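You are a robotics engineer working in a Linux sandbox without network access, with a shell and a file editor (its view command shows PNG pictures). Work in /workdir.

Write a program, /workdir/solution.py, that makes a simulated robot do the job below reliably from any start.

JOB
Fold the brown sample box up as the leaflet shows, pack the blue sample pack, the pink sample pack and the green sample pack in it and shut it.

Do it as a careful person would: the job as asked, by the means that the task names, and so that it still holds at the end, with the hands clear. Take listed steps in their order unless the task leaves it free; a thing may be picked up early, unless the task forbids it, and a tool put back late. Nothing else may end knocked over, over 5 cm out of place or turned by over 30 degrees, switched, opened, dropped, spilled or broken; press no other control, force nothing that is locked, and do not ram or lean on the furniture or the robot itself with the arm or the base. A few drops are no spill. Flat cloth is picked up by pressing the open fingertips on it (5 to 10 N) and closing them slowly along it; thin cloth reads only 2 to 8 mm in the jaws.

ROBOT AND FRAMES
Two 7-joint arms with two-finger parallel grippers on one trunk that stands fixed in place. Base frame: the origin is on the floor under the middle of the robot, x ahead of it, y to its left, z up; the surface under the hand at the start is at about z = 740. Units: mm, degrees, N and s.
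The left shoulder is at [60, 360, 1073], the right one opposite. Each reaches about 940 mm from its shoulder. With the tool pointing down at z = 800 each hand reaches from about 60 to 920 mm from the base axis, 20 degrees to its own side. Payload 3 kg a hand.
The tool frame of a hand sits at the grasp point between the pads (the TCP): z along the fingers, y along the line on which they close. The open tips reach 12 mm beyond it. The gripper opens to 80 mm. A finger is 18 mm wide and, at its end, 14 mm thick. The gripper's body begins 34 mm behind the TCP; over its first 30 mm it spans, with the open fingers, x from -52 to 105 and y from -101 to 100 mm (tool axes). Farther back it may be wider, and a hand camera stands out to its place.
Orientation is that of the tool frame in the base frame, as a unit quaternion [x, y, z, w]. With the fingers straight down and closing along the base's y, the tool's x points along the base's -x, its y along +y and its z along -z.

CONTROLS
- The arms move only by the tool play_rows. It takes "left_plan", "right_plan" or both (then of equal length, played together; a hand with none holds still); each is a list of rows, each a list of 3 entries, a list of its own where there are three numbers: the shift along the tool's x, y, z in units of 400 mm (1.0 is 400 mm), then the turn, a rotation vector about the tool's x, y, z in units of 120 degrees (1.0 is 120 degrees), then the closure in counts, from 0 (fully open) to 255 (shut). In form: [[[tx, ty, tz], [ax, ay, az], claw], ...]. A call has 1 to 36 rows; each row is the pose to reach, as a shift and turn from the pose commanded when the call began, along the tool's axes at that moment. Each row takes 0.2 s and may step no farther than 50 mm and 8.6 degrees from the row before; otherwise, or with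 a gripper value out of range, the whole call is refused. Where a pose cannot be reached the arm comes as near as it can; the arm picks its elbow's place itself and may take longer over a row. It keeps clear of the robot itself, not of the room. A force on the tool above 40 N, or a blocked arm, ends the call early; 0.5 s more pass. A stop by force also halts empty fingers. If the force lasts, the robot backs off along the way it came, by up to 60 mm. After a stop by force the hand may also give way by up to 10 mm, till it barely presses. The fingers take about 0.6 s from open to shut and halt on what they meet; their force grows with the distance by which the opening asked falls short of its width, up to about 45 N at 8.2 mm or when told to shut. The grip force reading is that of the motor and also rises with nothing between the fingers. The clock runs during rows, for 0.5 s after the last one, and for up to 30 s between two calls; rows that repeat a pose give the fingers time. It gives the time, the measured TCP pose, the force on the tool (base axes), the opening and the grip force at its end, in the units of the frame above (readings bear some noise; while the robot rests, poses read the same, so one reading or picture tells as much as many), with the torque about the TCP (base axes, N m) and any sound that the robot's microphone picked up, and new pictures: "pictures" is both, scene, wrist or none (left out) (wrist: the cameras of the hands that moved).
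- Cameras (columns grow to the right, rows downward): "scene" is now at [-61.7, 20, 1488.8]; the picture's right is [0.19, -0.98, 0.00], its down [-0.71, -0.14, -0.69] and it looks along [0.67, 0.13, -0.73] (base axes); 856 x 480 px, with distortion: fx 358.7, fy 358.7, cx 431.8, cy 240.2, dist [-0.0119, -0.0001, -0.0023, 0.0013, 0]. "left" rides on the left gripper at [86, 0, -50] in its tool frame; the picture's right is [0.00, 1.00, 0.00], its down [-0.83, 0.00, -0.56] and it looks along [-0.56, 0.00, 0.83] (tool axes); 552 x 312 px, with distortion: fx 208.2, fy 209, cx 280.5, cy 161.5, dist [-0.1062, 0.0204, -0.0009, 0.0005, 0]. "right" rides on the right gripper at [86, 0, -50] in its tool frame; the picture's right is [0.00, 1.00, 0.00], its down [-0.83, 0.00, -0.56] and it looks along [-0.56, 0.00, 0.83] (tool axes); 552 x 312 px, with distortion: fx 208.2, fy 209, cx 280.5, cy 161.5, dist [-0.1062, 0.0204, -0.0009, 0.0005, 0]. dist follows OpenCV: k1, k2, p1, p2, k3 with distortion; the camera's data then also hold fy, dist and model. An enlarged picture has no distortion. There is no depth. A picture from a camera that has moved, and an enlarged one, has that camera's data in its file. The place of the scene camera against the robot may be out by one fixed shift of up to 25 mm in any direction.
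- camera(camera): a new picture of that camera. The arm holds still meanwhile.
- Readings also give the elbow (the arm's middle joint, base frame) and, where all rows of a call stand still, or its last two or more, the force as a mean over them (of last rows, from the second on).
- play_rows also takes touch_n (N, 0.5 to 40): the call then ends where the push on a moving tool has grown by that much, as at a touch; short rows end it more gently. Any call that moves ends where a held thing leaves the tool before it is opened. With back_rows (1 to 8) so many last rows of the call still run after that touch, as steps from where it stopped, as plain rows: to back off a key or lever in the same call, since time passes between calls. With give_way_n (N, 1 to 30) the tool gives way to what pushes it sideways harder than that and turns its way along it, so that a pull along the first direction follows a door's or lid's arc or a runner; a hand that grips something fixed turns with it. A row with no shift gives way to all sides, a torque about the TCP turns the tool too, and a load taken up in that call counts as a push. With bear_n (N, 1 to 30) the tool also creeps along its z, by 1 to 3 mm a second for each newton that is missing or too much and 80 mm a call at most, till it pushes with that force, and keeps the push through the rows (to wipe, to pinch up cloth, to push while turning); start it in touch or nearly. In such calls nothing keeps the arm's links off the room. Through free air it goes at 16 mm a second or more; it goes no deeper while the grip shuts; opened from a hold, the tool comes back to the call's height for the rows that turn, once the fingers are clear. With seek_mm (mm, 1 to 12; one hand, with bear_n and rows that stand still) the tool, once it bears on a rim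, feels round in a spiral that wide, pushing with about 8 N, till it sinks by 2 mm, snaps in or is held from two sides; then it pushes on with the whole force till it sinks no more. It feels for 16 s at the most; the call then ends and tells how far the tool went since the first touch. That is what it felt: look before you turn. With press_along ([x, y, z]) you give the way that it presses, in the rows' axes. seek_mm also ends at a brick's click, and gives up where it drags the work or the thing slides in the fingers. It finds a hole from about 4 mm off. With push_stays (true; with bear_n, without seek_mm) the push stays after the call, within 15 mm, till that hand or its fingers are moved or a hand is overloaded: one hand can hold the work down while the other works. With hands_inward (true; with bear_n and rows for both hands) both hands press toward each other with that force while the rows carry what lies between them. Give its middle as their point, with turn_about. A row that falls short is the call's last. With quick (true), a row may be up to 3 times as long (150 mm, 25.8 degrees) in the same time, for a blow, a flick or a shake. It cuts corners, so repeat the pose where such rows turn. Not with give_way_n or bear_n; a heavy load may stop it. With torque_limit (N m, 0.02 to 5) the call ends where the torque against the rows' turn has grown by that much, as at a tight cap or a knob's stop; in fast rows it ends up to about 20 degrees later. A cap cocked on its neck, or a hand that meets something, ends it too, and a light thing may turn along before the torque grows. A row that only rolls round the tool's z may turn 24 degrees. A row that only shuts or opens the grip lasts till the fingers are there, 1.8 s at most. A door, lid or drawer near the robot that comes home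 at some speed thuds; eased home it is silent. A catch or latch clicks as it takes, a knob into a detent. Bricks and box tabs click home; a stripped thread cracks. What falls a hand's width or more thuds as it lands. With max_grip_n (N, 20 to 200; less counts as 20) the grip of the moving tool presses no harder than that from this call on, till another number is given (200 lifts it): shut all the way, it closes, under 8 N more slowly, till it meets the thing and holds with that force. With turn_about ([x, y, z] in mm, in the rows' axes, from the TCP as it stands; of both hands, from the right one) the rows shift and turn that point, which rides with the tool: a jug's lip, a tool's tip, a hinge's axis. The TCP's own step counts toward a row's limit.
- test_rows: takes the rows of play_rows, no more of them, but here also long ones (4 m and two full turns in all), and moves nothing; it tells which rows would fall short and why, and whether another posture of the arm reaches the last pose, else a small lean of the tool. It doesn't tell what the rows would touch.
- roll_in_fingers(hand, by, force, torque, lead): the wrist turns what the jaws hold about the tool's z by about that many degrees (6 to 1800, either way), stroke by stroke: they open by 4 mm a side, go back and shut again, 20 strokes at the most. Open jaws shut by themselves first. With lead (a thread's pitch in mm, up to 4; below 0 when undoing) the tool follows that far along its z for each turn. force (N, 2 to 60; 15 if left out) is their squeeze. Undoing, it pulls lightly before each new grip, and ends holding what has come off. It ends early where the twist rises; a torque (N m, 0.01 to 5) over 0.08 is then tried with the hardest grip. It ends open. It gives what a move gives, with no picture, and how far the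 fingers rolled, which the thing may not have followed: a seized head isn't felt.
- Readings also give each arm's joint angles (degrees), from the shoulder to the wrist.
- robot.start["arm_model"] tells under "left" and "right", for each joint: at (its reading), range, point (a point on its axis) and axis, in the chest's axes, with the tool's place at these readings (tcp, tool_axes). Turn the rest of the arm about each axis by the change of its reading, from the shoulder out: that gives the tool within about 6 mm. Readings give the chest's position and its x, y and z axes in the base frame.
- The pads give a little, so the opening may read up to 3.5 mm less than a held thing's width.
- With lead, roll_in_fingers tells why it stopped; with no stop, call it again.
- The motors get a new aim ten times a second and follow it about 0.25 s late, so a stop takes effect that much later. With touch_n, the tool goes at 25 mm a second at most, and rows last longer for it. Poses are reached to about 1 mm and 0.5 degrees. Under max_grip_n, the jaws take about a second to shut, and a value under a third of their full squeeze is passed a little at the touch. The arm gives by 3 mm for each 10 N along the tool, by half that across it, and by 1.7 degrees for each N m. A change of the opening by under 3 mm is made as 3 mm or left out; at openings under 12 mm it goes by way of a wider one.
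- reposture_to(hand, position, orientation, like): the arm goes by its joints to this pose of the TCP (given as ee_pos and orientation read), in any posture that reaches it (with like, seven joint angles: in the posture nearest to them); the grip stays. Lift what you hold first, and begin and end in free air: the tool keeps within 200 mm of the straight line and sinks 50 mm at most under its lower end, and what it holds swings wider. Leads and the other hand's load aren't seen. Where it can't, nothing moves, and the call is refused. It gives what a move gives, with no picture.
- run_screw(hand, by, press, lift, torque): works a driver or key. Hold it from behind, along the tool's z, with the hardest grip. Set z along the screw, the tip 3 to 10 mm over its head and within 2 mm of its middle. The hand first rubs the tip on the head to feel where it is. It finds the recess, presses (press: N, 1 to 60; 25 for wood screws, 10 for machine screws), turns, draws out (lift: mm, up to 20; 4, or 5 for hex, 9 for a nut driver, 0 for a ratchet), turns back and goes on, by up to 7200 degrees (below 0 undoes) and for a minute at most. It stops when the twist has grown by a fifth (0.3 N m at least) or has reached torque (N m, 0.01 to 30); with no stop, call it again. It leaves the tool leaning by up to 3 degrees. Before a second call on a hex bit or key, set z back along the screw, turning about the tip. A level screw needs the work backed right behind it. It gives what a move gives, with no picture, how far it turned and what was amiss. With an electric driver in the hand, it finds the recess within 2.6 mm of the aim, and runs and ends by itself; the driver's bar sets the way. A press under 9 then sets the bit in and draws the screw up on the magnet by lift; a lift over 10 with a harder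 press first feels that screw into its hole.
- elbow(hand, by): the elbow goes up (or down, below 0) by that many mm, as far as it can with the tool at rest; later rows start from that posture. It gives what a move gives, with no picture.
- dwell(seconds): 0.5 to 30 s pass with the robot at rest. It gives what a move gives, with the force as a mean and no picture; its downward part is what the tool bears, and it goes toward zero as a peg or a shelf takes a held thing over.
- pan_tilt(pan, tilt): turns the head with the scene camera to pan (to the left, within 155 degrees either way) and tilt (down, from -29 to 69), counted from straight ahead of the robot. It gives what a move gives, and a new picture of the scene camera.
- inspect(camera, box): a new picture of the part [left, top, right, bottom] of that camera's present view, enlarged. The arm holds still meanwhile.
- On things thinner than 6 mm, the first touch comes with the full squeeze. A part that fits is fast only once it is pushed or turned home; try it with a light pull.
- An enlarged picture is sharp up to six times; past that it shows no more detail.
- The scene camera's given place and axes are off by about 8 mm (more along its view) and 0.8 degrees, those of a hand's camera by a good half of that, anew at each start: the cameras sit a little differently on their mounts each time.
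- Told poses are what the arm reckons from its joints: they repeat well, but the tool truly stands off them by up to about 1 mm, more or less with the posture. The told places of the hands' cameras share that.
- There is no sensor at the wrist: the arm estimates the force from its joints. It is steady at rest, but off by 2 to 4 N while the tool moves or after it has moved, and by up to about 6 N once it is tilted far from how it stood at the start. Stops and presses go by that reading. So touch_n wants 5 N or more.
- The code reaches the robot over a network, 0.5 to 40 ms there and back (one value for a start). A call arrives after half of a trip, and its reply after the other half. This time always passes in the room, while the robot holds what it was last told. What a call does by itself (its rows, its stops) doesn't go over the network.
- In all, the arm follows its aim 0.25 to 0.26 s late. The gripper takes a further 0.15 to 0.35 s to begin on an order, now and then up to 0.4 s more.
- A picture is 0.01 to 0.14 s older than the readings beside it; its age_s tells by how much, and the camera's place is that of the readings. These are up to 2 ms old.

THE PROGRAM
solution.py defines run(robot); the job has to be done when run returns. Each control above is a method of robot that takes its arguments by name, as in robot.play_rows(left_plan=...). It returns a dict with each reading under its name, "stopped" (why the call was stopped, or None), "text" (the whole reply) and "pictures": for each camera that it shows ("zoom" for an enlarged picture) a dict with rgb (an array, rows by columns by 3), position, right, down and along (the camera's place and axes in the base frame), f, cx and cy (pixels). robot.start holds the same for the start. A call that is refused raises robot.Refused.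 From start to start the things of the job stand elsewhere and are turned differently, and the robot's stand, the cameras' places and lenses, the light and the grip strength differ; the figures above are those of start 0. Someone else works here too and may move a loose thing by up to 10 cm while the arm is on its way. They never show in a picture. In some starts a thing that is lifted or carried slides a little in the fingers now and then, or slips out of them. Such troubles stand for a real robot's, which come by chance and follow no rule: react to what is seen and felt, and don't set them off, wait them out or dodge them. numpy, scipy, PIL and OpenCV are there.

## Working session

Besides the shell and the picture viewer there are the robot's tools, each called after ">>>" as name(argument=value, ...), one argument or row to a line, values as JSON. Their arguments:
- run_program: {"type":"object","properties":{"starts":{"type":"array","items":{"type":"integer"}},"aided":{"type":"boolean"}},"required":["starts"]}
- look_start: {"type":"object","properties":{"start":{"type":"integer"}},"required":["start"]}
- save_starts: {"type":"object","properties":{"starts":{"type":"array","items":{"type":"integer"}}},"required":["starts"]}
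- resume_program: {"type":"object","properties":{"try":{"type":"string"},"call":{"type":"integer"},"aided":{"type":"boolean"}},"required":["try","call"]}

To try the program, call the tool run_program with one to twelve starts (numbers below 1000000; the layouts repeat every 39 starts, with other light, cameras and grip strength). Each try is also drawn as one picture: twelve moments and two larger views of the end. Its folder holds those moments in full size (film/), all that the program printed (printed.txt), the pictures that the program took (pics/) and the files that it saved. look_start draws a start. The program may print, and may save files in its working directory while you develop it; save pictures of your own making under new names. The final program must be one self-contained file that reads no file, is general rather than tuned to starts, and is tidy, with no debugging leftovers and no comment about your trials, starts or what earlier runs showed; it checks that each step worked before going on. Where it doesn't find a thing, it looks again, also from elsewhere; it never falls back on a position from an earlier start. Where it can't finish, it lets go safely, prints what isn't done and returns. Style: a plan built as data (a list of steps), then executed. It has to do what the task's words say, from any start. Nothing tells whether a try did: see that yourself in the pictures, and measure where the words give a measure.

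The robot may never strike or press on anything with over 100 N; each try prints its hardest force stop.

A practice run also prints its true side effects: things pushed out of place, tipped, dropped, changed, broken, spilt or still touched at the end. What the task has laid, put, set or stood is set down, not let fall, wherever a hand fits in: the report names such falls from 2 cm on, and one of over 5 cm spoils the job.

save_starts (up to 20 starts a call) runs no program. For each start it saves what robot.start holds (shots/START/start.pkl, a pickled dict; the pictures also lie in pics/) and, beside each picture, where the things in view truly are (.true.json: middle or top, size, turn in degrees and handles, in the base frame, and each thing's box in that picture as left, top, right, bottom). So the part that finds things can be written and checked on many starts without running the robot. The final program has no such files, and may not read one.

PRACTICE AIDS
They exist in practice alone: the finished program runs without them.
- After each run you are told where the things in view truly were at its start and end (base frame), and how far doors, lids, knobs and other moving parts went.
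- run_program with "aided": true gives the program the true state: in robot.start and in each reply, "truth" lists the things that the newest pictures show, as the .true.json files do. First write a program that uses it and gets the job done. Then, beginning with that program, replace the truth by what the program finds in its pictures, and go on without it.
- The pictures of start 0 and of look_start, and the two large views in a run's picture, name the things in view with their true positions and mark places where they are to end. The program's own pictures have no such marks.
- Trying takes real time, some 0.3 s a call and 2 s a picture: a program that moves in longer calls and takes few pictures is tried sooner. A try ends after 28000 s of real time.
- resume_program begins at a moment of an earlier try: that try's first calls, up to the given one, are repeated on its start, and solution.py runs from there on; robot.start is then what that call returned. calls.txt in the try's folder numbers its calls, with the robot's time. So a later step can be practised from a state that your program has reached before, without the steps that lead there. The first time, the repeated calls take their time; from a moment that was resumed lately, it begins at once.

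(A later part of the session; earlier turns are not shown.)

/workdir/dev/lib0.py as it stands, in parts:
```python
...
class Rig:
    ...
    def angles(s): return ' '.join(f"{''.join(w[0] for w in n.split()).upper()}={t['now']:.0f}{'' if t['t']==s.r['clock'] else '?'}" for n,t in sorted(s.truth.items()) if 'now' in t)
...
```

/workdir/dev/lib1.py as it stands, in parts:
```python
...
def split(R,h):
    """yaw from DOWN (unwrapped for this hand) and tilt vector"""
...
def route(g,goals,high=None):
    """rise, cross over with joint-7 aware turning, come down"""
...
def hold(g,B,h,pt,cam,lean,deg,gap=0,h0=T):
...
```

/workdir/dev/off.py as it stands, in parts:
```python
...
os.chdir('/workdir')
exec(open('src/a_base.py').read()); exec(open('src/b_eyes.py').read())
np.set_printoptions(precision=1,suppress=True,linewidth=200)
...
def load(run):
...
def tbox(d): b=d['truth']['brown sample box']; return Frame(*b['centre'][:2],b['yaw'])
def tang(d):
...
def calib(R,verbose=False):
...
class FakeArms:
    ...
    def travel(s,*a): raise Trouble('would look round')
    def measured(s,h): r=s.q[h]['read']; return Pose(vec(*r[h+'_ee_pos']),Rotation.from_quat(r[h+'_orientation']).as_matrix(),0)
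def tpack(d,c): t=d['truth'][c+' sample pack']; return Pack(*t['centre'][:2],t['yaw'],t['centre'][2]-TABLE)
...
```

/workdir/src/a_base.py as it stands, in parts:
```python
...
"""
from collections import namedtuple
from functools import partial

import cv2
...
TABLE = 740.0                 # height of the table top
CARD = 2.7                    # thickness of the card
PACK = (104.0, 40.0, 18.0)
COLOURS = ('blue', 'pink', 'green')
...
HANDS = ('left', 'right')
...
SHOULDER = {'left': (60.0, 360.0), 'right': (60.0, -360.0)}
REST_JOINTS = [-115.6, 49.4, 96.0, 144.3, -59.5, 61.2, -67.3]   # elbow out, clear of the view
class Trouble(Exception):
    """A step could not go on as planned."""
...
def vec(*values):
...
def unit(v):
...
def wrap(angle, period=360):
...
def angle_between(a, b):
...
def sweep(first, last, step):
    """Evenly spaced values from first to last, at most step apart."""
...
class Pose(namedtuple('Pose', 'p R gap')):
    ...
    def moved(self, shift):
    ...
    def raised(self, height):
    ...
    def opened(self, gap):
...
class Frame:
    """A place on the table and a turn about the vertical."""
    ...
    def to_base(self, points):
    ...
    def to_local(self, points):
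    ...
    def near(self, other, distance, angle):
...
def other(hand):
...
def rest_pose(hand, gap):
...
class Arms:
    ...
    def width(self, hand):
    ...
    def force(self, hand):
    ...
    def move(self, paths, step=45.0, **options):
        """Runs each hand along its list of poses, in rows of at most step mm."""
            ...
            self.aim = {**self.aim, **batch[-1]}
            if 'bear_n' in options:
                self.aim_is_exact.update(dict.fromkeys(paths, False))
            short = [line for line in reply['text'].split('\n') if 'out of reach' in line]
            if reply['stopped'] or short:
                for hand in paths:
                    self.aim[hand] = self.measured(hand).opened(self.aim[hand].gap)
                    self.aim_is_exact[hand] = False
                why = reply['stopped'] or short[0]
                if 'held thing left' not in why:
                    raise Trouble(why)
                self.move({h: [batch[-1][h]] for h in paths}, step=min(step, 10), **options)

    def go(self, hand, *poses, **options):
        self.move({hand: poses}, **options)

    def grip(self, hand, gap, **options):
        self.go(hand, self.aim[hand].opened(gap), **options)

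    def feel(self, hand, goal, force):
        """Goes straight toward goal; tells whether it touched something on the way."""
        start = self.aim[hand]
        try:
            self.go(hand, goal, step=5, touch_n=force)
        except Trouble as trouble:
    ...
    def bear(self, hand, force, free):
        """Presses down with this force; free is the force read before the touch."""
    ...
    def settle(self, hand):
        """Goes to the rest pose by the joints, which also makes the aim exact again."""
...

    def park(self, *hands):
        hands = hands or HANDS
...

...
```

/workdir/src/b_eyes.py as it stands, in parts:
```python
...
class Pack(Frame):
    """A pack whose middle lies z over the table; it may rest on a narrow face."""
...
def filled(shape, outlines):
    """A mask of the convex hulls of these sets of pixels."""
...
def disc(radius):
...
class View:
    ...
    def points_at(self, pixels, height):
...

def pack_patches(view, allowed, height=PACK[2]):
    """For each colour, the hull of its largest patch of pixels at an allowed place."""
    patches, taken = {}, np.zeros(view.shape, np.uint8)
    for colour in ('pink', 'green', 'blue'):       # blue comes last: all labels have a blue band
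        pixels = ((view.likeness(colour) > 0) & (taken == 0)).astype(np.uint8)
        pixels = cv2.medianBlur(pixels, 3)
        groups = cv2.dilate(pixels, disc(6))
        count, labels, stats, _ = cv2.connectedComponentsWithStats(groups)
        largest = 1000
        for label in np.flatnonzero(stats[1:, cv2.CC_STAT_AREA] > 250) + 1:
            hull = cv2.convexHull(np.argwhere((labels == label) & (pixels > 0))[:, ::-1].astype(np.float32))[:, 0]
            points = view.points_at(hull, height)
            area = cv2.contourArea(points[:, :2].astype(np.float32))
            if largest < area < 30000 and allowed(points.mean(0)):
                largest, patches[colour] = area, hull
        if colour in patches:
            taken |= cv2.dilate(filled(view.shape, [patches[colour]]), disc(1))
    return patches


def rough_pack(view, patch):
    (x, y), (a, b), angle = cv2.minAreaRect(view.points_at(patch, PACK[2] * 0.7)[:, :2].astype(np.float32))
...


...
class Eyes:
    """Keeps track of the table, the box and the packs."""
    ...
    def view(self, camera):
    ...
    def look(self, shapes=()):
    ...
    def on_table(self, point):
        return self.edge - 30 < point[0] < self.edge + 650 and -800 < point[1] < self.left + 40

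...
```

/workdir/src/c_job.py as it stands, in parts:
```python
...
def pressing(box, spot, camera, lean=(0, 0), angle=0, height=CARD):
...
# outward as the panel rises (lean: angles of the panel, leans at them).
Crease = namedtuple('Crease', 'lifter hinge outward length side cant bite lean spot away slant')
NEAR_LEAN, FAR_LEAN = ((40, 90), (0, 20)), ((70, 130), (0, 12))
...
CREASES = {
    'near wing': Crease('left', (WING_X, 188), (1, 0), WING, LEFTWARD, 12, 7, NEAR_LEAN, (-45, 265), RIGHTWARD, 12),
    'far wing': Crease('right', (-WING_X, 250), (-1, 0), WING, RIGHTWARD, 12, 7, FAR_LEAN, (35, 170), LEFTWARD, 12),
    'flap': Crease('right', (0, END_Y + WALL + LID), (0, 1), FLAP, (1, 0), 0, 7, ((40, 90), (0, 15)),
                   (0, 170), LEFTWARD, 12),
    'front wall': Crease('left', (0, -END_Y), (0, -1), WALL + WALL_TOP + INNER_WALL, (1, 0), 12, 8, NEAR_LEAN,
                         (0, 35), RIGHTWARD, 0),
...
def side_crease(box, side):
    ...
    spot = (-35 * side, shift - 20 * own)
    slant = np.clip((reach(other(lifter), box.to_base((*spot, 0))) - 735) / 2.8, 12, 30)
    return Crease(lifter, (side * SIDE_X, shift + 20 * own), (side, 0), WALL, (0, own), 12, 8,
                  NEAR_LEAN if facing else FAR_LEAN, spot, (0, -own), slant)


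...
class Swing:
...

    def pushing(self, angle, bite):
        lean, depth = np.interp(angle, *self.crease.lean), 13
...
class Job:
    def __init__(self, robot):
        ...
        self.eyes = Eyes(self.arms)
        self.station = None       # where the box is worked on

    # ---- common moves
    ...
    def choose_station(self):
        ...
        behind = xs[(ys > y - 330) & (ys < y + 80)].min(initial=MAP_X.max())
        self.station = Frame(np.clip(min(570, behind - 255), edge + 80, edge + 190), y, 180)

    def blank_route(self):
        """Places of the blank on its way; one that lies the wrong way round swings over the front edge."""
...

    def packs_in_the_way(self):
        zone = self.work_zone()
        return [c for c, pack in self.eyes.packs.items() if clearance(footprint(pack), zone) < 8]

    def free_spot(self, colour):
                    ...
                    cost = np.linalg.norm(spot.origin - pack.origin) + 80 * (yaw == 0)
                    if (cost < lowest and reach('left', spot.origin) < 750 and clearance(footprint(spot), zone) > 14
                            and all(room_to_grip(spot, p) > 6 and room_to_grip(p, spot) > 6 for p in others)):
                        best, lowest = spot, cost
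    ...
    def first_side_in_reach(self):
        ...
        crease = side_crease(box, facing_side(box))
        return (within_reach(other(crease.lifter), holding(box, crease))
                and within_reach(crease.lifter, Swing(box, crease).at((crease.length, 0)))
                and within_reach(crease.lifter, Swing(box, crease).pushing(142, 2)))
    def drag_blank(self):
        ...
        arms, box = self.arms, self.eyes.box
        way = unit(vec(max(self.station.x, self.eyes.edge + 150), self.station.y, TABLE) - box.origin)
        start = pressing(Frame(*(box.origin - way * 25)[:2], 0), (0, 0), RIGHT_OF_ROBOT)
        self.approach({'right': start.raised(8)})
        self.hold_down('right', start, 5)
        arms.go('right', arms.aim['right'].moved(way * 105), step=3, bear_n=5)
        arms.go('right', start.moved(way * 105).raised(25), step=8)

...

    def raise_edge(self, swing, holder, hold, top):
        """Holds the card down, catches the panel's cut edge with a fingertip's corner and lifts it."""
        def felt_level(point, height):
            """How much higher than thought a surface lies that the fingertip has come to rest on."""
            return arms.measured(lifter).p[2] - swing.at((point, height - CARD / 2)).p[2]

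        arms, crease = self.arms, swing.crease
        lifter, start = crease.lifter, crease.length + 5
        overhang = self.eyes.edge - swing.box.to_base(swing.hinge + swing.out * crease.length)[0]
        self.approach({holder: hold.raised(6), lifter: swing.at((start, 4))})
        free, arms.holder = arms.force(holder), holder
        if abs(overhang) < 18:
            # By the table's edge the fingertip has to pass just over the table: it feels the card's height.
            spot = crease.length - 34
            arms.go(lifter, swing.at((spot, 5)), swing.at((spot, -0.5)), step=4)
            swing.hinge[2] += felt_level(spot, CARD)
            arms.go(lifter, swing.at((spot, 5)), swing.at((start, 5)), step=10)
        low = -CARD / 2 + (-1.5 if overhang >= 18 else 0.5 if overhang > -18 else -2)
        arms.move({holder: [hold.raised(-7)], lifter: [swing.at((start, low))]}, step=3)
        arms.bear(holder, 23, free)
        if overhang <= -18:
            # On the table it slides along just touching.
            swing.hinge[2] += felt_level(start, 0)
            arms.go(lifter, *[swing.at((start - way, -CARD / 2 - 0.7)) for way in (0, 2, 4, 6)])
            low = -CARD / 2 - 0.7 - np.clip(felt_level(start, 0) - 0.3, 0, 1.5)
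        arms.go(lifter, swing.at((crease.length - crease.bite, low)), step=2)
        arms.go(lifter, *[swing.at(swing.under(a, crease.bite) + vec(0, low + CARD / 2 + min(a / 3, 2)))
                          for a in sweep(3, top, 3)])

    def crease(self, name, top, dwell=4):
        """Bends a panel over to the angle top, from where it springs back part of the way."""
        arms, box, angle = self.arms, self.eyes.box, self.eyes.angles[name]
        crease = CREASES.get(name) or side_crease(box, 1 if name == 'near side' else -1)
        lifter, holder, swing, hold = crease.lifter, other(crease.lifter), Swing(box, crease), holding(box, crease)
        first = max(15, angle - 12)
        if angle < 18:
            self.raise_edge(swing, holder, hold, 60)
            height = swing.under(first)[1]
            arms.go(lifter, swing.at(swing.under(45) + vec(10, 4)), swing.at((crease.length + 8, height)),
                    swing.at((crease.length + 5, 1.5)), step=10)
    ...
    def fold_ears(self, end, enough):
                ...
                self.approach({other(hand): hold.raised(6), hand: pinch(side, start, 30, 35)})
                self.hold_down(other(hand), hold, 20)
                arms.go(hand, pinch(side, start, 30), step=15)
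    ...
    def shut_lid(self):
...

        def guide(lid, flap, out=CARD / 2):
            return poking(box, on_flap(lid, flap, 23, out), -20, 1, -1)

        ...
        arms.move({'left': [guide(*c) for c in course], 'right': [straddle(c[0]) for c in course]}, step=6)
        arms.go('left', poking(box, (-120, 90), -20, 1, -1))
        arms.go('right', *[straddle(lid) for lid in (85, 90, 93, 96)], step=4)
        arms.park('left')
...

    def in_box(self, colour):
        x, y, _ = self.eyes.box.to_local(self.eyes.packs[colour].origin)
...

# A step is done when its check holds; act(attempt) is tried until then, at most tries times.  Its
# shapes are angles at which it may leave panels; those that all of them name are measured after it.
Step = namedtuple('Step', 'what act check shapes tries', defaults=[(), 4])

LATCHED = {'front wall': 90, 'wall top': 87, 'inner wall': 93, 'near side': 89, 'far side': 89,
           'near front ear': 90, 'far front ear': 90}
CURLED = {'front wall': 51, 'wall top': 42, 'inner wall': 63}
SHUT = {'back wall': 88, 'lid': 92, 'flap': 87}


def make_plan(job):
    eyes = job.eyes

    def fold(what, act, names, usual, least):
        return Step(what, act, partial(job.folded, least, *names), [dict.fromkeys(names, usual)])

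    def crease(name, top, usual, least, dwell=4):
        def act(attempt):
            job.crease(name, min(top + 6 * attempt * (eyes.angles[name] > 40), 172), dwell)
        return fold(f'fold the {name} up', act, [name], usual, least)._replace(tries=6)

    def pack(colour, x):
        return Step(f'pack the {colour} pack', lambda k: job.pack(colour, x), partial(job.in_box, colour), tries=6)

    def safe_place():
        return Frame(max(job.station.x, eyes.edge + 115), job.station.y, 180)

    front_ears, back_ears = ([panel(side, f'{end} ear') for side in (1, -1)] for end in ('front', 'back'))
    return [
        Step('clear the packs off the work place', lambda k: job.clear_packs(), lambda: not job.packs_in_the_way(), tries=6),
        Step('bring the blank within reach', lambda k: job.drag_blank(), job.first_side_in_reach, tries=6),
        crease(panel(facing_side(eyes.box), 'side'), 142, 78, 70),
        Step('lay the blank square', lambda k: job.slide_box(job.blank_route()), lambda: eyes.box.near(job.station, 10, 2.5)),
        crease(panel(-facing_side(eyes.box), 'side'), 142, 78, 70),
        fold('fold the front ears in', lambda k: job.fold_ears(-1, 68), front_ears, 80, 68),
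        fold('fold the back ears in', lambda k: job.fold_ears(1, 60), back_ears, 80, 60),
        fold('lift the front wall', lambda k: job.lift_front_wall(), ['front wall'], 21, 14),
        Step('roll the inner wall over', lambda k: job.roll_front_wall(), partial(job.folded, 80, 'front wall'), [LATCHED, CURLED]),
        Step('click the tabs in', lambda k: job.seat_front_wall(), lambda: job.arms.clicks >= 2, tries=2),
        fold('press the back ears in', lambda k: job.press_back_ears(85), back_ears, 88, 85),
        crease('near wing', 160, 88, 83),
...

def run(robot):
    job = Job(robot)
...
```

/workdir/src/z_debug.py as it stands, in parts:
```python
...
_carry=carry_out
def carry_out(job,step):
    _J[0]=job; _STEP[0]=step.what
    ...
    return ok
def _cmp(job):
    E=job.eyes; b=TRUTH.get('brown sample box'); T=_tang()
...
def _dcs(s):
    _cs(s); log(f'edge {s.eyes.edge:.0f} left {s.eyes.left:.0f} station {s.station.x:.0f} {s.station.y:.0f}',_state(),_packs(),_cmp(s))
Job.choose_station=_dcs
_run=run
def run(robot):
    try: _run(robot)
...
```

```bash
cd /workdir && cat > dev/e2.py <<'E'
exec(open('/workdir/dev/off.py').read()); exec(open('src/c_job.py').read())
L=pickle.load(open('dev/lay.pkl','rb'))
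def seg(p,a,b):
    t=np.clip((p-a)@(b-a)/((b-a)@(b-a)),0,1); return np.linalg.norm(p-a-t*(b-a))
out=[]
for k,l in L.items():
    box=Frame(*l['box']); c=side_crease(box,facing_side(box)); h=holding(box,c); W=lambda p:(p.p-p.R[:,2]*205)[:2]; sw=Swing(box,c)
    ps=[sw.at(sw.under(60,8)),sw.pushing(142,2)]
    m=[min(seg(W(p),vec(*SHOULDER[other(c.lifter)]),W(h)),seg(W(h),vec(*SHOULDER[c.lifter]),W(p))) for p in ps]
    ok=within_reach(other(c.lifter),h) and within_reach(c.lifter,sw.at((c.length,0))) and within_reach(c.lifter,ps[1])
    out.append((round(min(m)),k,c.lifter,np.round(m),l['box'],round(c.slant),ok))
for o in sorted(out)[:22]: print(*o)
box=Frame(569,-41,179); c=side_crease(box,-1); h=holding(box,c); sw=Swing(box,c); print([min(seg(W(p),vec(*SHOULDER[other(c.lifter)]),W(h)),seg(W(h),vec(*SHOULDER[c.lifter]),W(p))) for p in [sw.at(sw.under(60,8)),sw.pushing(142,2)]])
E
python3 dev/e2.py
```

```text
133 25 left [133. 138.] (572.0, -233.0, 179.0) 12 True
139 1 left [139. 145.] (727.0, -223.0, 174.0) 12 True
146 27 left [146. 155.] (638.0, -328.0, 161.0) 12 True
148 35 left [148. 156.] (658.0, -112.0, -180.0) 12 True
154 15 left [154. 163.] (516.0, -193.0, 171.0) 12 True
158 2 left [158. 169.] (622.0, -62.0, 176.0) 12 True
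158 3 left [158. 168.] (628.0, -247.0, 162.0) 12 True
161 10 left [161. 172.] (577.0, 4.0, -179.0) 12 True
163 17 left [163. 175.] (671.0, -124.0, 168.0) 12 True
164 30 left [164. 177.] (572.0, -144.0, 167.0) 12 True
172 9 left [172. 188.] (560.0, -22.0, 169.0) 12 True
173 11 right [173. 189.] (646.0, -124.0, -173.0) 12 True
173 26 left [173. 188.] (556.0, -213.0, 153.0) 12 True
174 23 left [174. 191.] (606.0, -230.0, 148.0) 12 True
176 0 left [176. 193.] (584.0, -14.0, 164.0) 12 True
176 5 right [176. 193.] (666.0, -48.0, -163.0) 12 True
176 36 left [176. 192.] (698.0, -204.0, 147.0) 12 True
178 4 left [178. 197.] (626.0, -77.0, 152.0) 12 True
178 7 right [178. 196.] (592.0, -219.0, -173.0) 12 True
178 16 right [178. 196.] (552.0, -36.0, -165.0) 12 True
178 19 left [178. 196.] (643.0, -33.0, 156.0) 12 True
178 24 right [178. 197.] (545.0, -80.0, -167.0) 12 True
[np.float64(154.33042298019996), np.float64(152.70613278861157)]
```

```bash
cd /workdir && cat > dev/e3.py <<'E'
exec(open('/workdir/dev/off.py').read())
for run in sorted(glob.glob(f'runs/{sys.argv[1]}*')):
    R=load(run[5:]); last={}
    for d in R:
        for c in COLOURS:
            if c+' sample pack' not in d['truth']: continue
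            p=tpack(d,c); 
            if c in last and p.z<12 and last[c].z<12 and np.linalg.norm(p.origin-last[c].origin)>4: print(run[-2:],d['n'],d['step'][:30],d['cam'],c,last[c].origin[:2],'->',p.origin[:2],round(wrap(p.yaw-last[c].yaw,180)),'L',d['aim']['left'][0])
            last[c]=p
E
python3 dev/e3.py 070
```

```text
49 279 pack the green pack scene green [843. 336.] -> [804. 337.] 0 L [470. 500. 930.]
54 88 lay the blank square scene blue [306. 202.] -> [296. 212.] -8 L [470. 500. 930.]
54 88 lay the blank square scene pink [436.  33.] -> [329. 150.] 62 L [470. 500. 930.]
57 304 pack the pink pack scene pink [783.  51.] -> [745.  66.] 0 L [470. 500. 930.]
57 317 pack the pink pack scene pink [745.  66.] -> [738.  66.] 0 L [470. 500. 930.]
57 357 pack the green pack scene green [785. 236.] -> [738. 187.] -4 L [470. 500. 930.]
59 350 pack the green pack scene green [847. 184.] -> [784. 198.] 0 L [470. 500. 930.]
71 69 clear the packs off the work p scene green [790.  69.] -> [753.  84.] 0 L [470. 500. 930.]
```

```bash
cd /workdir && cp -r src src_v2 && cat > dev/rep.py <<'E'
def rep(path,*pairs):
    s=open(path).read()
    for a,b in zip(pairs[::2],pairs[1::2]):
        assert s.count(a)==1,(s.count(a),a[:80])
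        s=s.replace(a,b)
    open(path,'w').write(s)
def between(path,a,b,new):
    s=open(path).read(); assert s.count(a)==1,(s.count(a),a); i=s.index(a); j=s.index(b,i) if b else len(s)
    open(path,'w').write(s[:i]+new+s[j:])
A,B,C,Z='src/a_base.py','src/b_eyes.py','src/c_job.py','src/z_debug.py'
E
python3 - <<'E'
exec(open('dev/rep.py').read())
rep(A,'from collections import namedtuple\n','from collections import namedtuple\nfrom contextlib import suppress\n')
between(A,"            if 'bear_n' in options:","    def go(self",'''            short = [line for line in reply['text'].split('\\n') if 'out of reach' in line]
            if short or 'bear_n' in options:
                self.aim_is_exact.update(dict.fromkeys(paths, False))
            why = reply['stopped'] or (short[0] if short and not all(map(self.arrived, paths)) else None)
            if why:
                for hand in HANDS if 'limit' in why else paths:
                    self.aim[hand] = self.measured(hand).opened(self.aim[hand].gap)
                    self.aim_is_exact[hand] = False
                if 'held thing left' not in why:
                    raise Trouble(why)
                self.move({h: [batch[-1][h]] for h in paths}, step=min(step, 10), **options)

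    def given(self, hand):
        """How far the hand stands off its aim."""
        return self.measured(hand).p - self.aim[hand].p

    def arrived(self, hand):
        return np.linalg.norm(self.given(hand)) < 3 and angle_between(self.measured(hand).R, self.aim[hand].R) < 2

''')
between(A,"    def park(self","",'''    def away(self, hands):
        return [hand for hand in hands if np.linalg.norm(self.aim[hand].p - rest_pose(hand, 0).p) > 1]

    def park(self, *hands):
        hands = hands or HANDS
        if self.away(hands):
            self.travel({hand: rest_pose(hand, self.aim[hand].gap) for hand in self.away(hands)})
        for hand in hands:
            bent = np.abs(np.subtract(self.readings[hand + '_joint angles'], REST_JOINTS)).max()
            if bent > 8 or not self.aim_is_exact[hand] or not self.arrived(hand):
                self.settle(hand)

    def let_go(self):
        """Draws the hands back along their fingers, the steadying one last, and parks them."""
        for hand in self.away((other(self.holder), self.holder)):
            with suppress(Trouble):
                if 1.5 < self.width(hand) < 30:
                    self.grip(hand, min(self.width(hand) + 30, 42))
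                self.go(hand, self.aim[hand].moved(-self.aim[hand].R[:, 2] * 60), step=15)
        for height in (230, 160):
            for hand in sorted(self.away(HANDS), key=lambda h: -self.aim[h].p[2]):
                with suppress(Trouble):
                    self.travel({hand: rest_pose(hand, self.aim[hand].gap)}, height)
        for hand in HANDS:
            self.settle(hand)
''')
between(B,"def pack_patches","def rough_pack",'''def pack_patches(view, allowed, height=PACK[2]):
    """For each colour, the hull of the patch at an allowed place that has the most of it."""
    patches, taken = {}, np.zeros(view.shape, np.uint8)
    for colour in ('pink', 'green', 'blue'):       # blue comes last: all labels have a blue band
        likeness = view.likeness(colour)
        pixels = cv2.medianBlur(((likeness > 0) & (taken == 0)).astype(np.uint8), 3)
        _, labels, stats, _ = cv2.connectedComponentsWithStats(cv2.dilate(pixels, disc(6)))
        most = 450       # mm2
        for label in np.flatnonzero(stats[1:, cv2.CC_STAT_AREA] > 250) + 1:
            patch = (labels == label) & (pixels > 0)
            hull = cv2.convexHull(np.argwhere(patch)[:, ::-1].astype(np.float32))[:, 0]
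            points, fill = view.points_at(hull, height), likeness[patch].sum() / max(cv2.contourArea(hull), 1)
            area = cv2.contourArea(points[:, :2].astype(np.float32))
            if fill > 0.15 and most < area * fill and area < 15000 and allowed(points.mean(0)):
                most, patches[colour] = area * fill, hull
        if colour in patches:
            taken |= cv2.dilate(filled(view.shape, [patches[colour]]), disc(1))
    return patches


''')
rep(B,"self.edge + 650 and","self.edge + 560 and")
rep(C,"side cant bite lean spot","side cant lean spot",
"WING, LEFTWARD, 12, 7, NEAR_LEAN","WING, LEFTWARD, 12, NEAR_LEAN",
"WING, RIGHTWARD, 12, 7, FAR_LEAN, (35, 170)","WING, RIGHTWARD, 12, FAR_LEAN, (35, 180)",
"FLAP, (1, 0), 0, 7, (","FLAP, (1, 0), 0, (","(1, 0), 12, 8, NEAR_LEAN","(1, 0), 12, NEAR_LEAN",
"(0, own), 12, 8,\n","(0, own), 12,\n","/ 2.8, 12, 30)","/ 2.8, 16, 30)",
"reach('left', spot.origin) < 750 and clearance(footprint(spot), zone) > 14\n                            and all(",
"340 < reach('left', spot.origin) < 750\n                            and clearance(footprint(spot), zone) > 14\n                            and all(",
"self.hold_down(other(hand), hold, 20)","self.hold_down(other(hand), hold, 16)",
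"def packs_in_the_way(self):","def packs_in_the_way(self, margin=8):","zone) < 8]","zone) < margin]")
between(C,"    def raise_edge","    def crease(",'''    def raise_edge(self, swing, holder, hold, top):
        """Holds the card down, presses a fingertip's corner against the panel's cut edge and lifts it."""
        def felt_level(point, height):
            """How much higher than thought a surface lies that the fingertip has come to rest on."""
            return arms.measured(lifter).p[2] - swing.at((point, height - CARD / 2)).p[2]

        arms, crease = self.arms, swing.crease
        lifter, start = crease.lifter, crease.length + 6
        overhang = self.eyes.edge - swing.box.to_base(swing.hinge + swing.out * crease.length)[0]
        self.approach({holder: hold.raised(6), lifter: swing.at((start, 4))})
        free, arms.holder = arms.force(holder), holder
        if abs(overhang) < 18:
            # By the table's edge the fingertip has to pass just over the table: it feels the card's height.
            spot = crease.length - 34
            arms.go(lifter, *[swing.at(point) for point in ((start, 18), (spot, 18), (spot, 4))], step=20)
            arms.go(lifter, swing.at((spot, -0.5)), step=3)
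            swing.hinge[2] += felt_level(spot, CARD)
            arms.go(lifter, *[swing.at(point) for point in ((spot, 18), (start, 18), (start, 4))], step=20)
        low = -CARD / 2 + (-1.5 if overhang >= 18 else 0.5 if overhang > -18 else -2)
        arms.move({holder: [hold.raised(-7)], lifter: [swing.at((start, low))]}, step=3)
        arms.bear(holder, 23, free)
        if overhang <= -18:
            # On the table it slides along just touching.
            swing.hinge[2] += felt_level(start, 0)
            arms.go(lifter, *[swing.at((start - way, -CARD / 2 - 0.7)) for way in (0, 2, 4, 6)])
            low = -CARD / 2 - 0.7 - np.clip(felt_level(start, 0) - 0.3, 0, 1.5)
        for bite in (6, 8.5, 11, 13.5):
            arms.go(lifter, swing.at((crease.length - bite, low)), step=2)
            if swing.pressed(arms) > 4:
                break
        if swing.pressed(arms) < 2:
            raise Trouble('the fingertip has missed the edge')
        swing.hinge += swing.out * (swing.pressed(arms) + 0.7 - bite)
        arms.go(lifter, *[swing.at(swing.under(a, 7) + vec(0, low + CARD / 2 + min(a / 3, 2))) for a in sweep(3, top, 3)])

''')
rep(C,"""            height = swing.under(first)[1]
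""","""            if swing.pressed(arms) < 1.2:
                raise Trouble('the fingertip has slipped off the edge')
            height = swing.under(first)[1]
""",
"""    def pushing(self, angle, bite):""",'''    def pressed(self, arms):
        """How far the panel holds the lifter back from its aim; a mm is about 2.5 N."""
        return arms.given(self.crease.lifter) @ self.box.R @ self.out

    def pushing(self, angle, bite):''')
rep(C,"""        def guide(lid, flap, out=CARD / 2):
            return poking(box, on_flap(lid, flap, 23, out), -20, 1, -1)""","""        def guide(lid, flap, out=CARD / 2):
            return poking(box, on_flap(lid, flap, 23, out), -20, 1, -1)""",
"""        arms.go('left', poking(box, (-120, 90), -20, 1, -1))
        arms.go('right', *[straddle(lid) for lid in (85, 90, 93, 96)], step=4)""","""        arms.go('right', straddle(82), straddle(85), step=4)
        arms.go('left', poking(box, (-120, 90), -20, 1, -1))
        arms.go('right', *[straddle(lid) for lid in (90, 93, 96)], step=4)""")
between(C,"# A step is done when","def run(robot)",'''# A step is done when its check holds; act(attempt) is tried until then, at most tries times.  Its
# shapes are angles at which it may leave panels; those that all of them name are measured after it.
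# Its needs are steps that set right whatever has been disturbed since.
Step = namedtuple('Step', 'what act check shapes tries needs', defaults=[(), 4, ()])

LATCHED = {'front wall': 90, 'wall top': 87, 'inner wall': 93, 'near side': 89, 'far side': 89,
           'near front ear': 90, 'far front ear': 90}
CURLED = {'front wall': 51, 'wall top': 42, 'inner wall': 63}
LID_SHAPES = [{'back wall': wall, 'lid': lid, 'flap': flap} for wall, lid, flap in ((88, 93, 87), (48, 40, 58), (46, 22, 54))]


def make_plan(job):
    eyes = job.eyes

    def fold(what, act, names, usual, least):
        return Step(what, act, partial(job.folded, least, *names), [dict.fromkeys(names, usual)], 5)

    def crease(name, top, usual, least, dwell=4):
        def act(attempt):
            job.crease(name, top + 6 * (eyes.angles[name] > 0.8 * usual), dwell)
        return fold(f'fold the {name} up', act, [name], usual, least)._replace(tries=8)

    def pack(colour, x):
        return Step(f'pack the {colour} pack', lambda k: job.pack(colour, x), partial(job.in_box, colour), tries=8)

    def clear(margin):
        return Step('clear the packs off the work place', lambda k: job.clear_packs(),
                    lambda: not job.packs_in_the_way(margin), tries=6)

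    def slide(what, route, distance, angle):
        return Step(what, lambda k: job.slide_box(route()), lambda: eyes.box.near(route()[-1], distance, angle))

    def needing(needs, *steps):
        return [step._replace(needs=(*needs, *step.needs)) for step in steps]

    first, second = (panel(side * facing_side(eyes.box), 'side') for side in (1, -1))
    front_ears, back_ears = ([panel(side, f'{end} ear') for side in (1, -1)] for end in ('front', 'back'))
    within_reach = Step('bring the blank within reach', lambda k: job.drag_blank(), job.first_side_in_reach, tries=6)
    return [
        clear(8),
        *needing([clear(0), within_reach], crease(first, 142, 78, 70)),
        *needing([clear(0)], slide('lay the blank square', job.blank_route, 10, 2.5)),
        *needing(
            [clear(-5), slide('put the blank back', job.blank_route, 30, 6)],
            crease(second, 142, 78, 70),
            fold('fold the front ears in', lambda k: job.fold_ears(-1, 68), front_ears, 80, 68),
            fold('fold the back ears in', lambda k: job.fold_ears(1, 60), back_ears, 80, 60),
            fold('lift the front wall', lambda k: job.lift_front_wall(), ['front wall'], 21, 14),
            Step('roll the inner wall over', lambda k: job.roll_front_wall(), partial(job.folded, 80, 'front wall'),
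                 [LATCHED, CURLED]),
            Step('click the tabs in', lambda k: job.seat_front_wall(), lambda: job.arms.clicks >= 2, tries=2),
            fold('press the back ears in', lambda k: job.press_back_ears(84), back_ears, 88, 84),
            crease('near wing', 161, 89, 84),
            crease('far wing', 160, 89, 84),
            crease('flap', 102, 54, 45, 0.5)),
        slide('set the tray well on the table', lambda: [job.berth], 15, 4),
        *needing(
            [slide('put the tray back', lambda: [job.berth], 30, 6)],
            fold('raise the back wall', lambda k: job.raise_back_wall(), ['back wall'], 38, 25),
            pack('blue', -36),
            pack('pink', 26),
            Step('make room for the green pack', lambda k: job.push_packs_over(),
                 lambda: eyes.box.to_local(eyes.packs['pink'].origin)[0] < -14),
            pack('green', 42),
            Step('leave room for the wings', lambda k: job.centre_pack(), lambda: not job.packs_under_the_wings()),
            Step('shut the lid', lambda k: job.shut_lid(), job.is_shut, LID_SHAPES)),
    ]


def carry_out(job, step):
    for attempt in range(step.tries):
        if step.check():
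            return True
        for need in step.needs:
            carry_out(job, need)
        try:
            step.act(attempt)
            job.arms.park()
        except Trouble as trouble:
            print(f'{step.what}: {trouble}')
            job.arms.let_go()
        job.eyes.look(step.shapes)
    return step.check()


''')
rep(C,"""    def in_box(self, colour):""","""    def is_shut(self):
        return self.eyes.angles['back wall'] + self.eyes.angles['lid'] > 175

    def in_box(self, colour):""",
"""        self.station = None       # where the box is worked on
""","""        self.station = self.berth = None       # where the box is folded, and where it is packed
""",
"""edge + 80, edge + 190), y, 180)
""","""edge + 80, edge + 190), y, 180)
        self.berth = Frame(max(self.station.x, edge + 115), y, 180)
""")
between(Z,"def carry_out(job,step):","def _cmp",'''_DEPTH=[0]
def carry_out(job,step):
    _J[0]=job; top=not _DEPTH[0]
    if top:
        if FROM[0] and FROM[0] not in step.what: return True
        FROM[0]=None
        if UNTIL and UNTIL in step.what: return False
    act=step.act; acted=[]
    def a(k):
        acted.append(k); _STEP[0]=step.what
        log(f"{_N[0]} t{job.arms.readings['clock']:.0f} {'' if top else 'NEED# '}{step.what}"+(f' #{k+1}' if k else ''),('<- '+_state()+' '+_cmp(job)+(_packs() if 'pack' in step.what else '')) if k or not top else '')
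        try: act(k)
        except Trouble as e: log('   TROUBLE',str(e)[:200]); raise
    _DEPTH[0]+=1
    try: ok=_carry(job,step._replace(act=a))
    except Trouble as e: log('   FAILED with',e); raise
    finally: _DEPTH[0]-=1
    if acted: log('   ','ok' if ok else 'FAILED',_state(),_packs() if any(w in step.what for w in('pack','lid')) else '',_cmp(job))
    return ok
''')
rep(Z,"""    _cs(s); log(""","""    _cs(s)
    if RESUME: s.station=Frame(*RESUME['station'],180); s.berth=Frame(max(s.station.x,s.eyes.edge+115),s.station.y,180)
    log(""","_run=run\n","""_sv=Eyes.survey
def _dsv(s):
    if not RESUME: return _sv(s)
    for k,(e,t) in RESUME['cams'].items():
        if k!='zoom': s.cameras[k].error,s.cameras[k].tint=vec(*e),vec(*t)
    s.edge,s.left,s.box,s.obstacles=RESUME['edge'],RESUME['left'],Frame(*RESUME['box']),np.zeros((0,2)); s.angles.update(RESUME['angles']); s.arms.clicks=2*(s.angles['front wall']>80)
    s.packs={c:Pack(*p) for c,p in RESUME['packs'].items()}
    s.look()
Eyes.survey=_dsv
_run=run
""")
E
cat > mr <<'E'
#!/usr/bin/env python3
# ./mr 070_start57 386 'shut the lid' [settings] : builds solution.py for a resume at that call (real vision)
import sys,subprocess
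exec(open('/workdir/dev/off.py').read())
run,n,step=sys.argv[1],int(sys.argv[2]),sys.argv[3]
R=load(run); cams,b,_=calib(R); d=[d for d in R if d['n']<=n][-1]; h=[l for l in open(f'runs/{run}/log.txt') if l.startswith('edge')][0].split(); b=tbox(d)
S=dict(cams={k:(c.error.round(3).tolist(),c.tint.round(4).tolist()) for k,c in cams.items()},edge=float(h[1]),left=float(h[3]),station=(float(h[5]),float(h[6])),box=(b.x,b.y,b.yaw),angles=tang(d),packs={c:(tpack(d,c).x,tpack(d,c).y,tpack(d,c).yaw) for c in COLOURS})
subprocess.run(['./mk','b_eyes',f"VERBOSE=('',); RESUME={S!r}; FROM=[{step!r}]\n"+(sys.argv[4] if len(sys.argv)>4 else '')]); print('state of call',d['n'])
E
chmod +x mr; sed -i 's/SEED={}"/SEED={}; RESUME=None"/' mk; ./mk b_eyes "VERBOSE=('',)"; python3 -m pyflakes solution.py 2>/dev/null | head; grep -n "near wing up" runs/070_start64/log.txt | head -1
```

```text
170:216 t417 fold the near wing up 
```

```bash
cd /workdir && python3 - <<'E'
exec(open('dev/rep.py').read())
rep(C,"job.crease(name, top + 6 * (eyes.angles[name] > 0.8 * usual), dwell)","job.crease(name, top + min(4 * attempt, 11) * (eyes.angles[name] > 0.8 * usual), dwell)",
"""        self.station = self.berth = None       # where the box is folded, and where it is packed
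""","""        self.station = self.berth = None       # where the box is folded, and where it is packed
        self.trouble = ''                      # what went wrong in the last attempt
""",
"""        return (within_reach(other(crease.lifter), holding(box, crease))
""","""        return ('out of reach' not in self.trouble
                and within_reach(other(crease.lifter), holding(box, crease))
""",
"""        way = unit(vec(max(self.station.x, self.eyes.edge + 150), self.station.y, TABLE) - box.origin)
        start = pressing(Frame(*(box.origin - way * 25)[:2], 0), (0, 0), RIGHT_OF_ROBOT)
""","""        way = vec(max(self.station.x, self.eyes.edge + 150), self.station.y, TABLE) - box.origin
        way *= min(105 / np.linalg.norm(way), 1.5)
        start = pressing(Frame(*(box.origin - way / 4)[:2], 0), (0, 0), RIGHT_OF_ROBOT)
""",".moved(way * 105), step=3",".moved(way), step=3","start.moved(way * 105)","start.moved(way)",
"""            job.arms.park()
        except Trouble as trouble:
            print(f'{step.what}: {trouble}')
""","""            job.arms.park()
            job.trouble = ''
        except Trouble as trouble:
            job.trouble = str(trouble)
            print(f'{step.what}: {trouble}')
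""")
E
./mk b_eyes "VERBOSE=('',)"
```

```text
(no output)
```

>>> run_program(
  starts=[64,45,40,54,42,43,44,47,51,62,66,69],
  aided=true,
)

```text
start 64: the program ran to its end; ended at 756 s after 403 calls; force stops 1, the hardest at 40 N; side effects: none; picture: runs/071_start64/film.png
truly, at the start (base frame, mm): brown sample box middle [572.0, -233.0, 741.0], turned 179.0 degrees; blue sample pack middle [505.0, 115.0, 749.0], turned 118.0 degrees; brown sample box inside top [572.0, -234.0, 743.0], turned 179.0 degrees; pink sample pack middle [792.0, 19.0, 749.0], turned -101.0 degrees; green sample pack middle [674.0, 67.0, 749.0], turned -56.0 degrees; brown sample box right back ear middle [454.0, -336.0, 741.0], turned to 0.0 degrees (shut 90.0, open 0.0); brown sample box back wall middle [570.0, -339.0, 741.0], turned to -0.0 degrees (shut 90.0, open 0.0); brown sample box right side middle [456.0, -230.0, 741.0], turned to 0.0 degrees (shut 90.0, open 0.0); brown sample box right lid wing middle [462.0, -440.0, 741.0], turned to 0.0 degrees (shut 90.0, open 0.0); brown sample box lid middle [567.0, -439.0, 741.0], turned to 0.0 degrees (shut 90.0, open 0.0); brown sample box inner wall middle [575.0, -73.0, 741.0], turned to 0.0 degrees (shut 90.0, open 0.0); brown sample box wall top middle [574.0, -100.0, 741.0], turned to -0.0 degrees (shut 90.0, open 0.0); brown sample box right front ear middle [458.0, -123.0, 741.0], turned to -0.0 degrees (shut 90.0, open 0.0); brown sample box left back ear middle [685.0, -340.0, 741.0], turned to 0.0 degrees (shut 90.0, open 0.0); brown sample box lid flap middle [566.0, -535.0, 741.0], turned to 0.0 degrees (shut 90.0, open 0.0); brown sample box front wall middle [574.0, -127.0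, 741.0], turned to -0.0 degrees (shut 90.0, open 0.0)
truly, at the end (base frame, mm): brown sample box middle [568.0, -41.0, 741.0], turned -179.0 degrees; blue sample pack middle [619.0, -43.0, 752.0], turned 92.0 degrees; pink sample pack middle [578.0, -48.0, 752.0], turned -88.0 degrees; green sample pack middle [525.0, -44.0, 752.0], turned -90.0 degrees; brown sample box back wall middle [569.0, -123.0, 766.0], turned to 87.9 degrees (shut 90.0, open 0.0); brown sample box left back ear middle [634.0, -118.0, 766.0], turned to 89.4 degrees (shut 90.0, open 0.0)
truly, parts that move: brown sample box right back ear turns from 90 (shut) to 0 (open) degrees: 0 at the start, -4.9 to 168.5 on the way, 89.8 at the end; brown sample box back wall turns from 90 (shut) to 0 (open) degrees: -0 at the start, -5.2 to 90.5 on the way, 87.9 at the end; brown sample box right side turns from 90 (shut) to 0 (open) degrees: 0 at the start, 0 to 136.9 on the way, 89.5 at the end; brown sample box right lid wing turns from 90 (shut) to 0 (open) degrees: 0 at the start, 0 to 156.3 on the way, 89.7 at the end; brown sample box lid turns from 90 (shut) to 0 (open) degrees: 0 at the start, -0.7 to 94.1 on the way, 94.1 at the end; brown sample box inner wall turns from 90 (shut) to 0 (open) degrees: 0 at the start, -0.2 to 116.7 on the way, 94.9 at the end; brown sample box wall top turns from 90 (shut) to 0 (open) degrees: -0 at the start, -0.5 to 87.5 on the way, 84.5 at the end; brown sample box right front ear turns from 90 (shut) to 0 (open) degrees: -0 at the start, -4.9 to 135.1 on the way, 89.6 at the end
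fold the front ears in: stopped in row 5 (right hand): the force on the tool passed its limit at 40 N (the readings are from after the stop); the commanded pose is now the measured one

start 45: the program ran to its end; ended at 735 s after 392 calls; force stops 0; side effects: none; picture: runs/071_start45/film.png
truly, at the start (base frame, mm): brown sample box middle [572.0, -347.0, 741.0], turned -144.0 degrees; blue sample pack middle [552.0, -69.0, 749.0], turned 87.0 degrees; brown sample box inside top [573.0, -348.0, 743.0], turned -144.0 degrees; pink sample pack middle [788.0, 49.0, 749.0], turned 177.0 degrees; green sample pack middle [659.0, -92.0, 749.0], turned 168.0 degrees; brown sample box right side middle [479.0, -415.0, 741.0], turned to 0.0 degrees (shut 90.0, open 0.0); brown sample box right back ear middle [540.0, -500.0, 741.0], turned to 0.0 degrees (shut 90.0, open 0.0); brown sample box back wall middle [634.0, -432.0, 741.0], turned to -0.0 degrees (shut 90.0, open 0.0); brown sample box right front ear middle [416.0, -328.0, 741.0], turned to -0.0 degrees (shut 90.0, open 0.0); brown sample box right lid wing middle [610.0, -578.0, 741.0], turned to 0.0 degrees (shut 90.0, open 0.0); brown sample box front wall middle [510.0, -261.0, 741.0], turned to -0.0 degrees (shut 90.0, open 0.0); brown sample box lid middle [693.0, -514.0, 741.0], turned to 0.0 degrees (shut 90.0, open 0.0); brown sample box wall top middle [494.0, -239.0, 741.0], turned to -0.0 degrees (shut 90.0, open 0.0); brown sample box left side middle [666.0, -279.0, 741.0], turned to 0.0 degrees (shut 90.0, open 0.0); brown sample box left back ear middle [727.0, -364.0, 741.0], turned to 0.0 degrees (shut 90.0, open 0.0); brown sample box inner wall middle [478.0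, -217.0, 741.0], turned to 0.0 degrees (shut 90.0, open 0.0)
truly, at the end (base frame, mm): brown sample box middle [527.0, -46.0, 741.0], turned 176.0 degrees; blue sample pack middle [574.0, -52.0, 752.0], turned 86.0 degrees; brown sample box inside top [527.0, -47.0, 743.0], turned 176.0 degrees; pink sample pack middle [534.0, -52.0, 752.0], turned -94.0 degrees; green sample pack middle [483.0, -46.0, 752.0], turned 86.0 degrees; brown sample box back wall middle [522.0, -128.0, 766.0], turned to 87.8 degrees (shut 90.0, open 0.0); brown sample box right back ear middle [457.0, -119.0, 766.0], turned to 89.5 degrees (shut 90.0, open 0.0); brown sample box left back ear middle [586.0, -128.0, 766.0], turned to 89.4 degrees (shut 90.0, open 0.0)
truly, parts that move: brown sample box right side turns from 90 (shut) to 0 (open) degrees: 0 at the start, 0 to 138.6 on the way, 89.6 at the end; brown sample box right back ear turns from 90 (shut) to 0 (open) degrees: 0 at the start, -8.3 to 165.4 on the way, 89.5 at the end; brown sample box back wall turns from 90 (shut) to 0 (open) degrees: -0 at the start, -0.4 to 90.5 on the way, 87.8 at the end; brown sample box right front ear turns from 90 (shut) to 0 (open) degrees: -0 at the start, -8.4 to 138 on the way, 89.6 at the end; brown sample box right lid wing turns from 90 (shut) to 0 (open) degrees: 0 at the start, 0 to 155.5 on the way, 89.6 at the end; brown sample box front wall turns from 90 (shut) to 0 (open) degrees: -0 at the start, -1.6 to 90.8 on the way, 89.4 at the end; brown sample box lid turns from 90 (shut) to 0 (open) degrees: 0 at the start, -0.7 to 94.6 on the way, 94.6 at the end; brown sample box wall top turns from 90 (shut) to 0 (open) degrees: -0 at the start, -0.4 to 87.9 on the way, 85.1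 at the end
fold the far wing up: the fingertip has slipped off the edge
make room for the green pack: the fingers met something beside the pink pack

start 40: the program ran to its end; ended at 762 s after 403 calls; force stops 1, the hardest at 40 N; side effects: none; picture: runs/071_start40/film.png
truly, at the start (base frame, mm): brown sample box middle [727.0, -223.0, 741.0], turned 174.0 degrees; blue sample pack middle [622.0, 193.0, 749.0], turned -117.0 degrees; brown sample box inside top [727.0, -224.0, 743.0], turned 174.0 degrees; pink sample pack middle [755.0, 189.0, 749.0], turned 67.0 degrees; green sample pack middle [857.0, 241.0, 749.0], turned 100.0 degrees; brown sample box right side middle [612.0, -210.0, 741.0], turned to 0.0 degrees (shut 90.0, open 0.0); brown sample box right back ear middle [601.0, -315.0, 741.0], turned to 0.0 degrees (shut 90.0, open 0.0); brown sample box right front ear middle [623.0, -103.0, 741.0], turned to -0.0 degrees (shut 90.0, open 0.0); brown sample box back wall middle [715.0, -328.0, 741.0], turned to -0.0 degrees (shut 90.0, open 0.0); brown sample box right lid wing middle [599.0, -419.0, 741.0], turned to 0.0 degrees (shut 90.0, open 0.0); brown sample box front wall middle [738.0, -117.0, 741.0], turned to -0.0 degrees (shut 90.0, open 0.0); brown sample box wall top middle [741.0, -90.0, 741.0], turned to -0.0 degrees (shut 90.0, open 0.0); brown sample box lid middle [704.0, -428.0, 741.0], turned to 0.0 degrees (shut 90.0, open 0.0); brown sample box inner wall middle [744.0, -63.0, 741.0], turned to 0.0 degrees (shut 90.0, open 0.0); brown sample box left side middle [842.0, -235.0, 741.0], turned to 0.0 degrees (shut 90.0, open 0.0); brown sample box left back ear middle [830.0, -340.0, 741.0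], turned to 0.0 degrees (shut 90.0, open 0.0)
truly, at the end (base frame, mm): brown sample box middle [643.0, -39.0, 741.0], turned 179.0 degrees; blue sample pack middle [694.0, -38.0, 752.0], turned -87.0 degrees; pink sample pack middle [653.0, -42.0, 752.0], turned 93.0 degrees; green sample pack middle [598.0, -42.0, 752.0], turned 89.0 degrees; brown sample box right back ear middle [578.0, -117.0, 766.0], turned to 89.9 degrees (shut 90.0, open 0.0); brown sample box back wall middle [642.0, -122.0, 766.0], turned to 87.9 degrees (shut 90.0, open 0.0)
truly, parts that move: brown sample box right side turns from 90 (shut) to 0 (open) degrees: 0 at the start, 0 to 136.8 on the way, 89.5 at the end; brown sample box right back ear turns from 90 (shut) to 0 (open) degrees: 0 at the start, -4.6 to 170.2 on the way, 89.9 at the end; brown sample box right front ear turns from 90 (shut) to 0 (open) degrees: -0 at the start, -4.6 to 135.9 on the way, 89.6 at the end; brown sample box back wall turns from 90 (shut) to 0 (open) degrees: -0 at the start, -5.9 to 90.5 on the way, 87.9 at the end; brown sample box right lid wing turns from 90 (shut) to 0 (open) degrees: 0 at the start, 0 to 155.4 on the way, 89.3 at the end; brown sample box front wall turns from 90 (shut) to 0 (open) degrees: -0 at the start, -1.6 to 90.7 on the way, 89.4 at the end; brown sample box wall top turns from 90 (shut) to 0 (open) degrees: -0 at the start, -0.3 to 87.7 on the way, 84.2 at the end; brown sample box lid turns from 90 (shut) to 0 (open) degrees: 0 at the start, -0.7 to 94.1 on the way, 94.1 at the end
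fold the far side up: the fingertip has slipped off the edge
fold the front ears in: stopped in row 5 (right hand): the force on the tool passed its limit at 40 N (the readings are from after the stop); the commanded pose is now the measured one

start 54: the program ran to its end; ended at 730 s after 399 calls; force stops 2, the hardest at 40 N; side effects: none; picture: runs/071_start54/film.png
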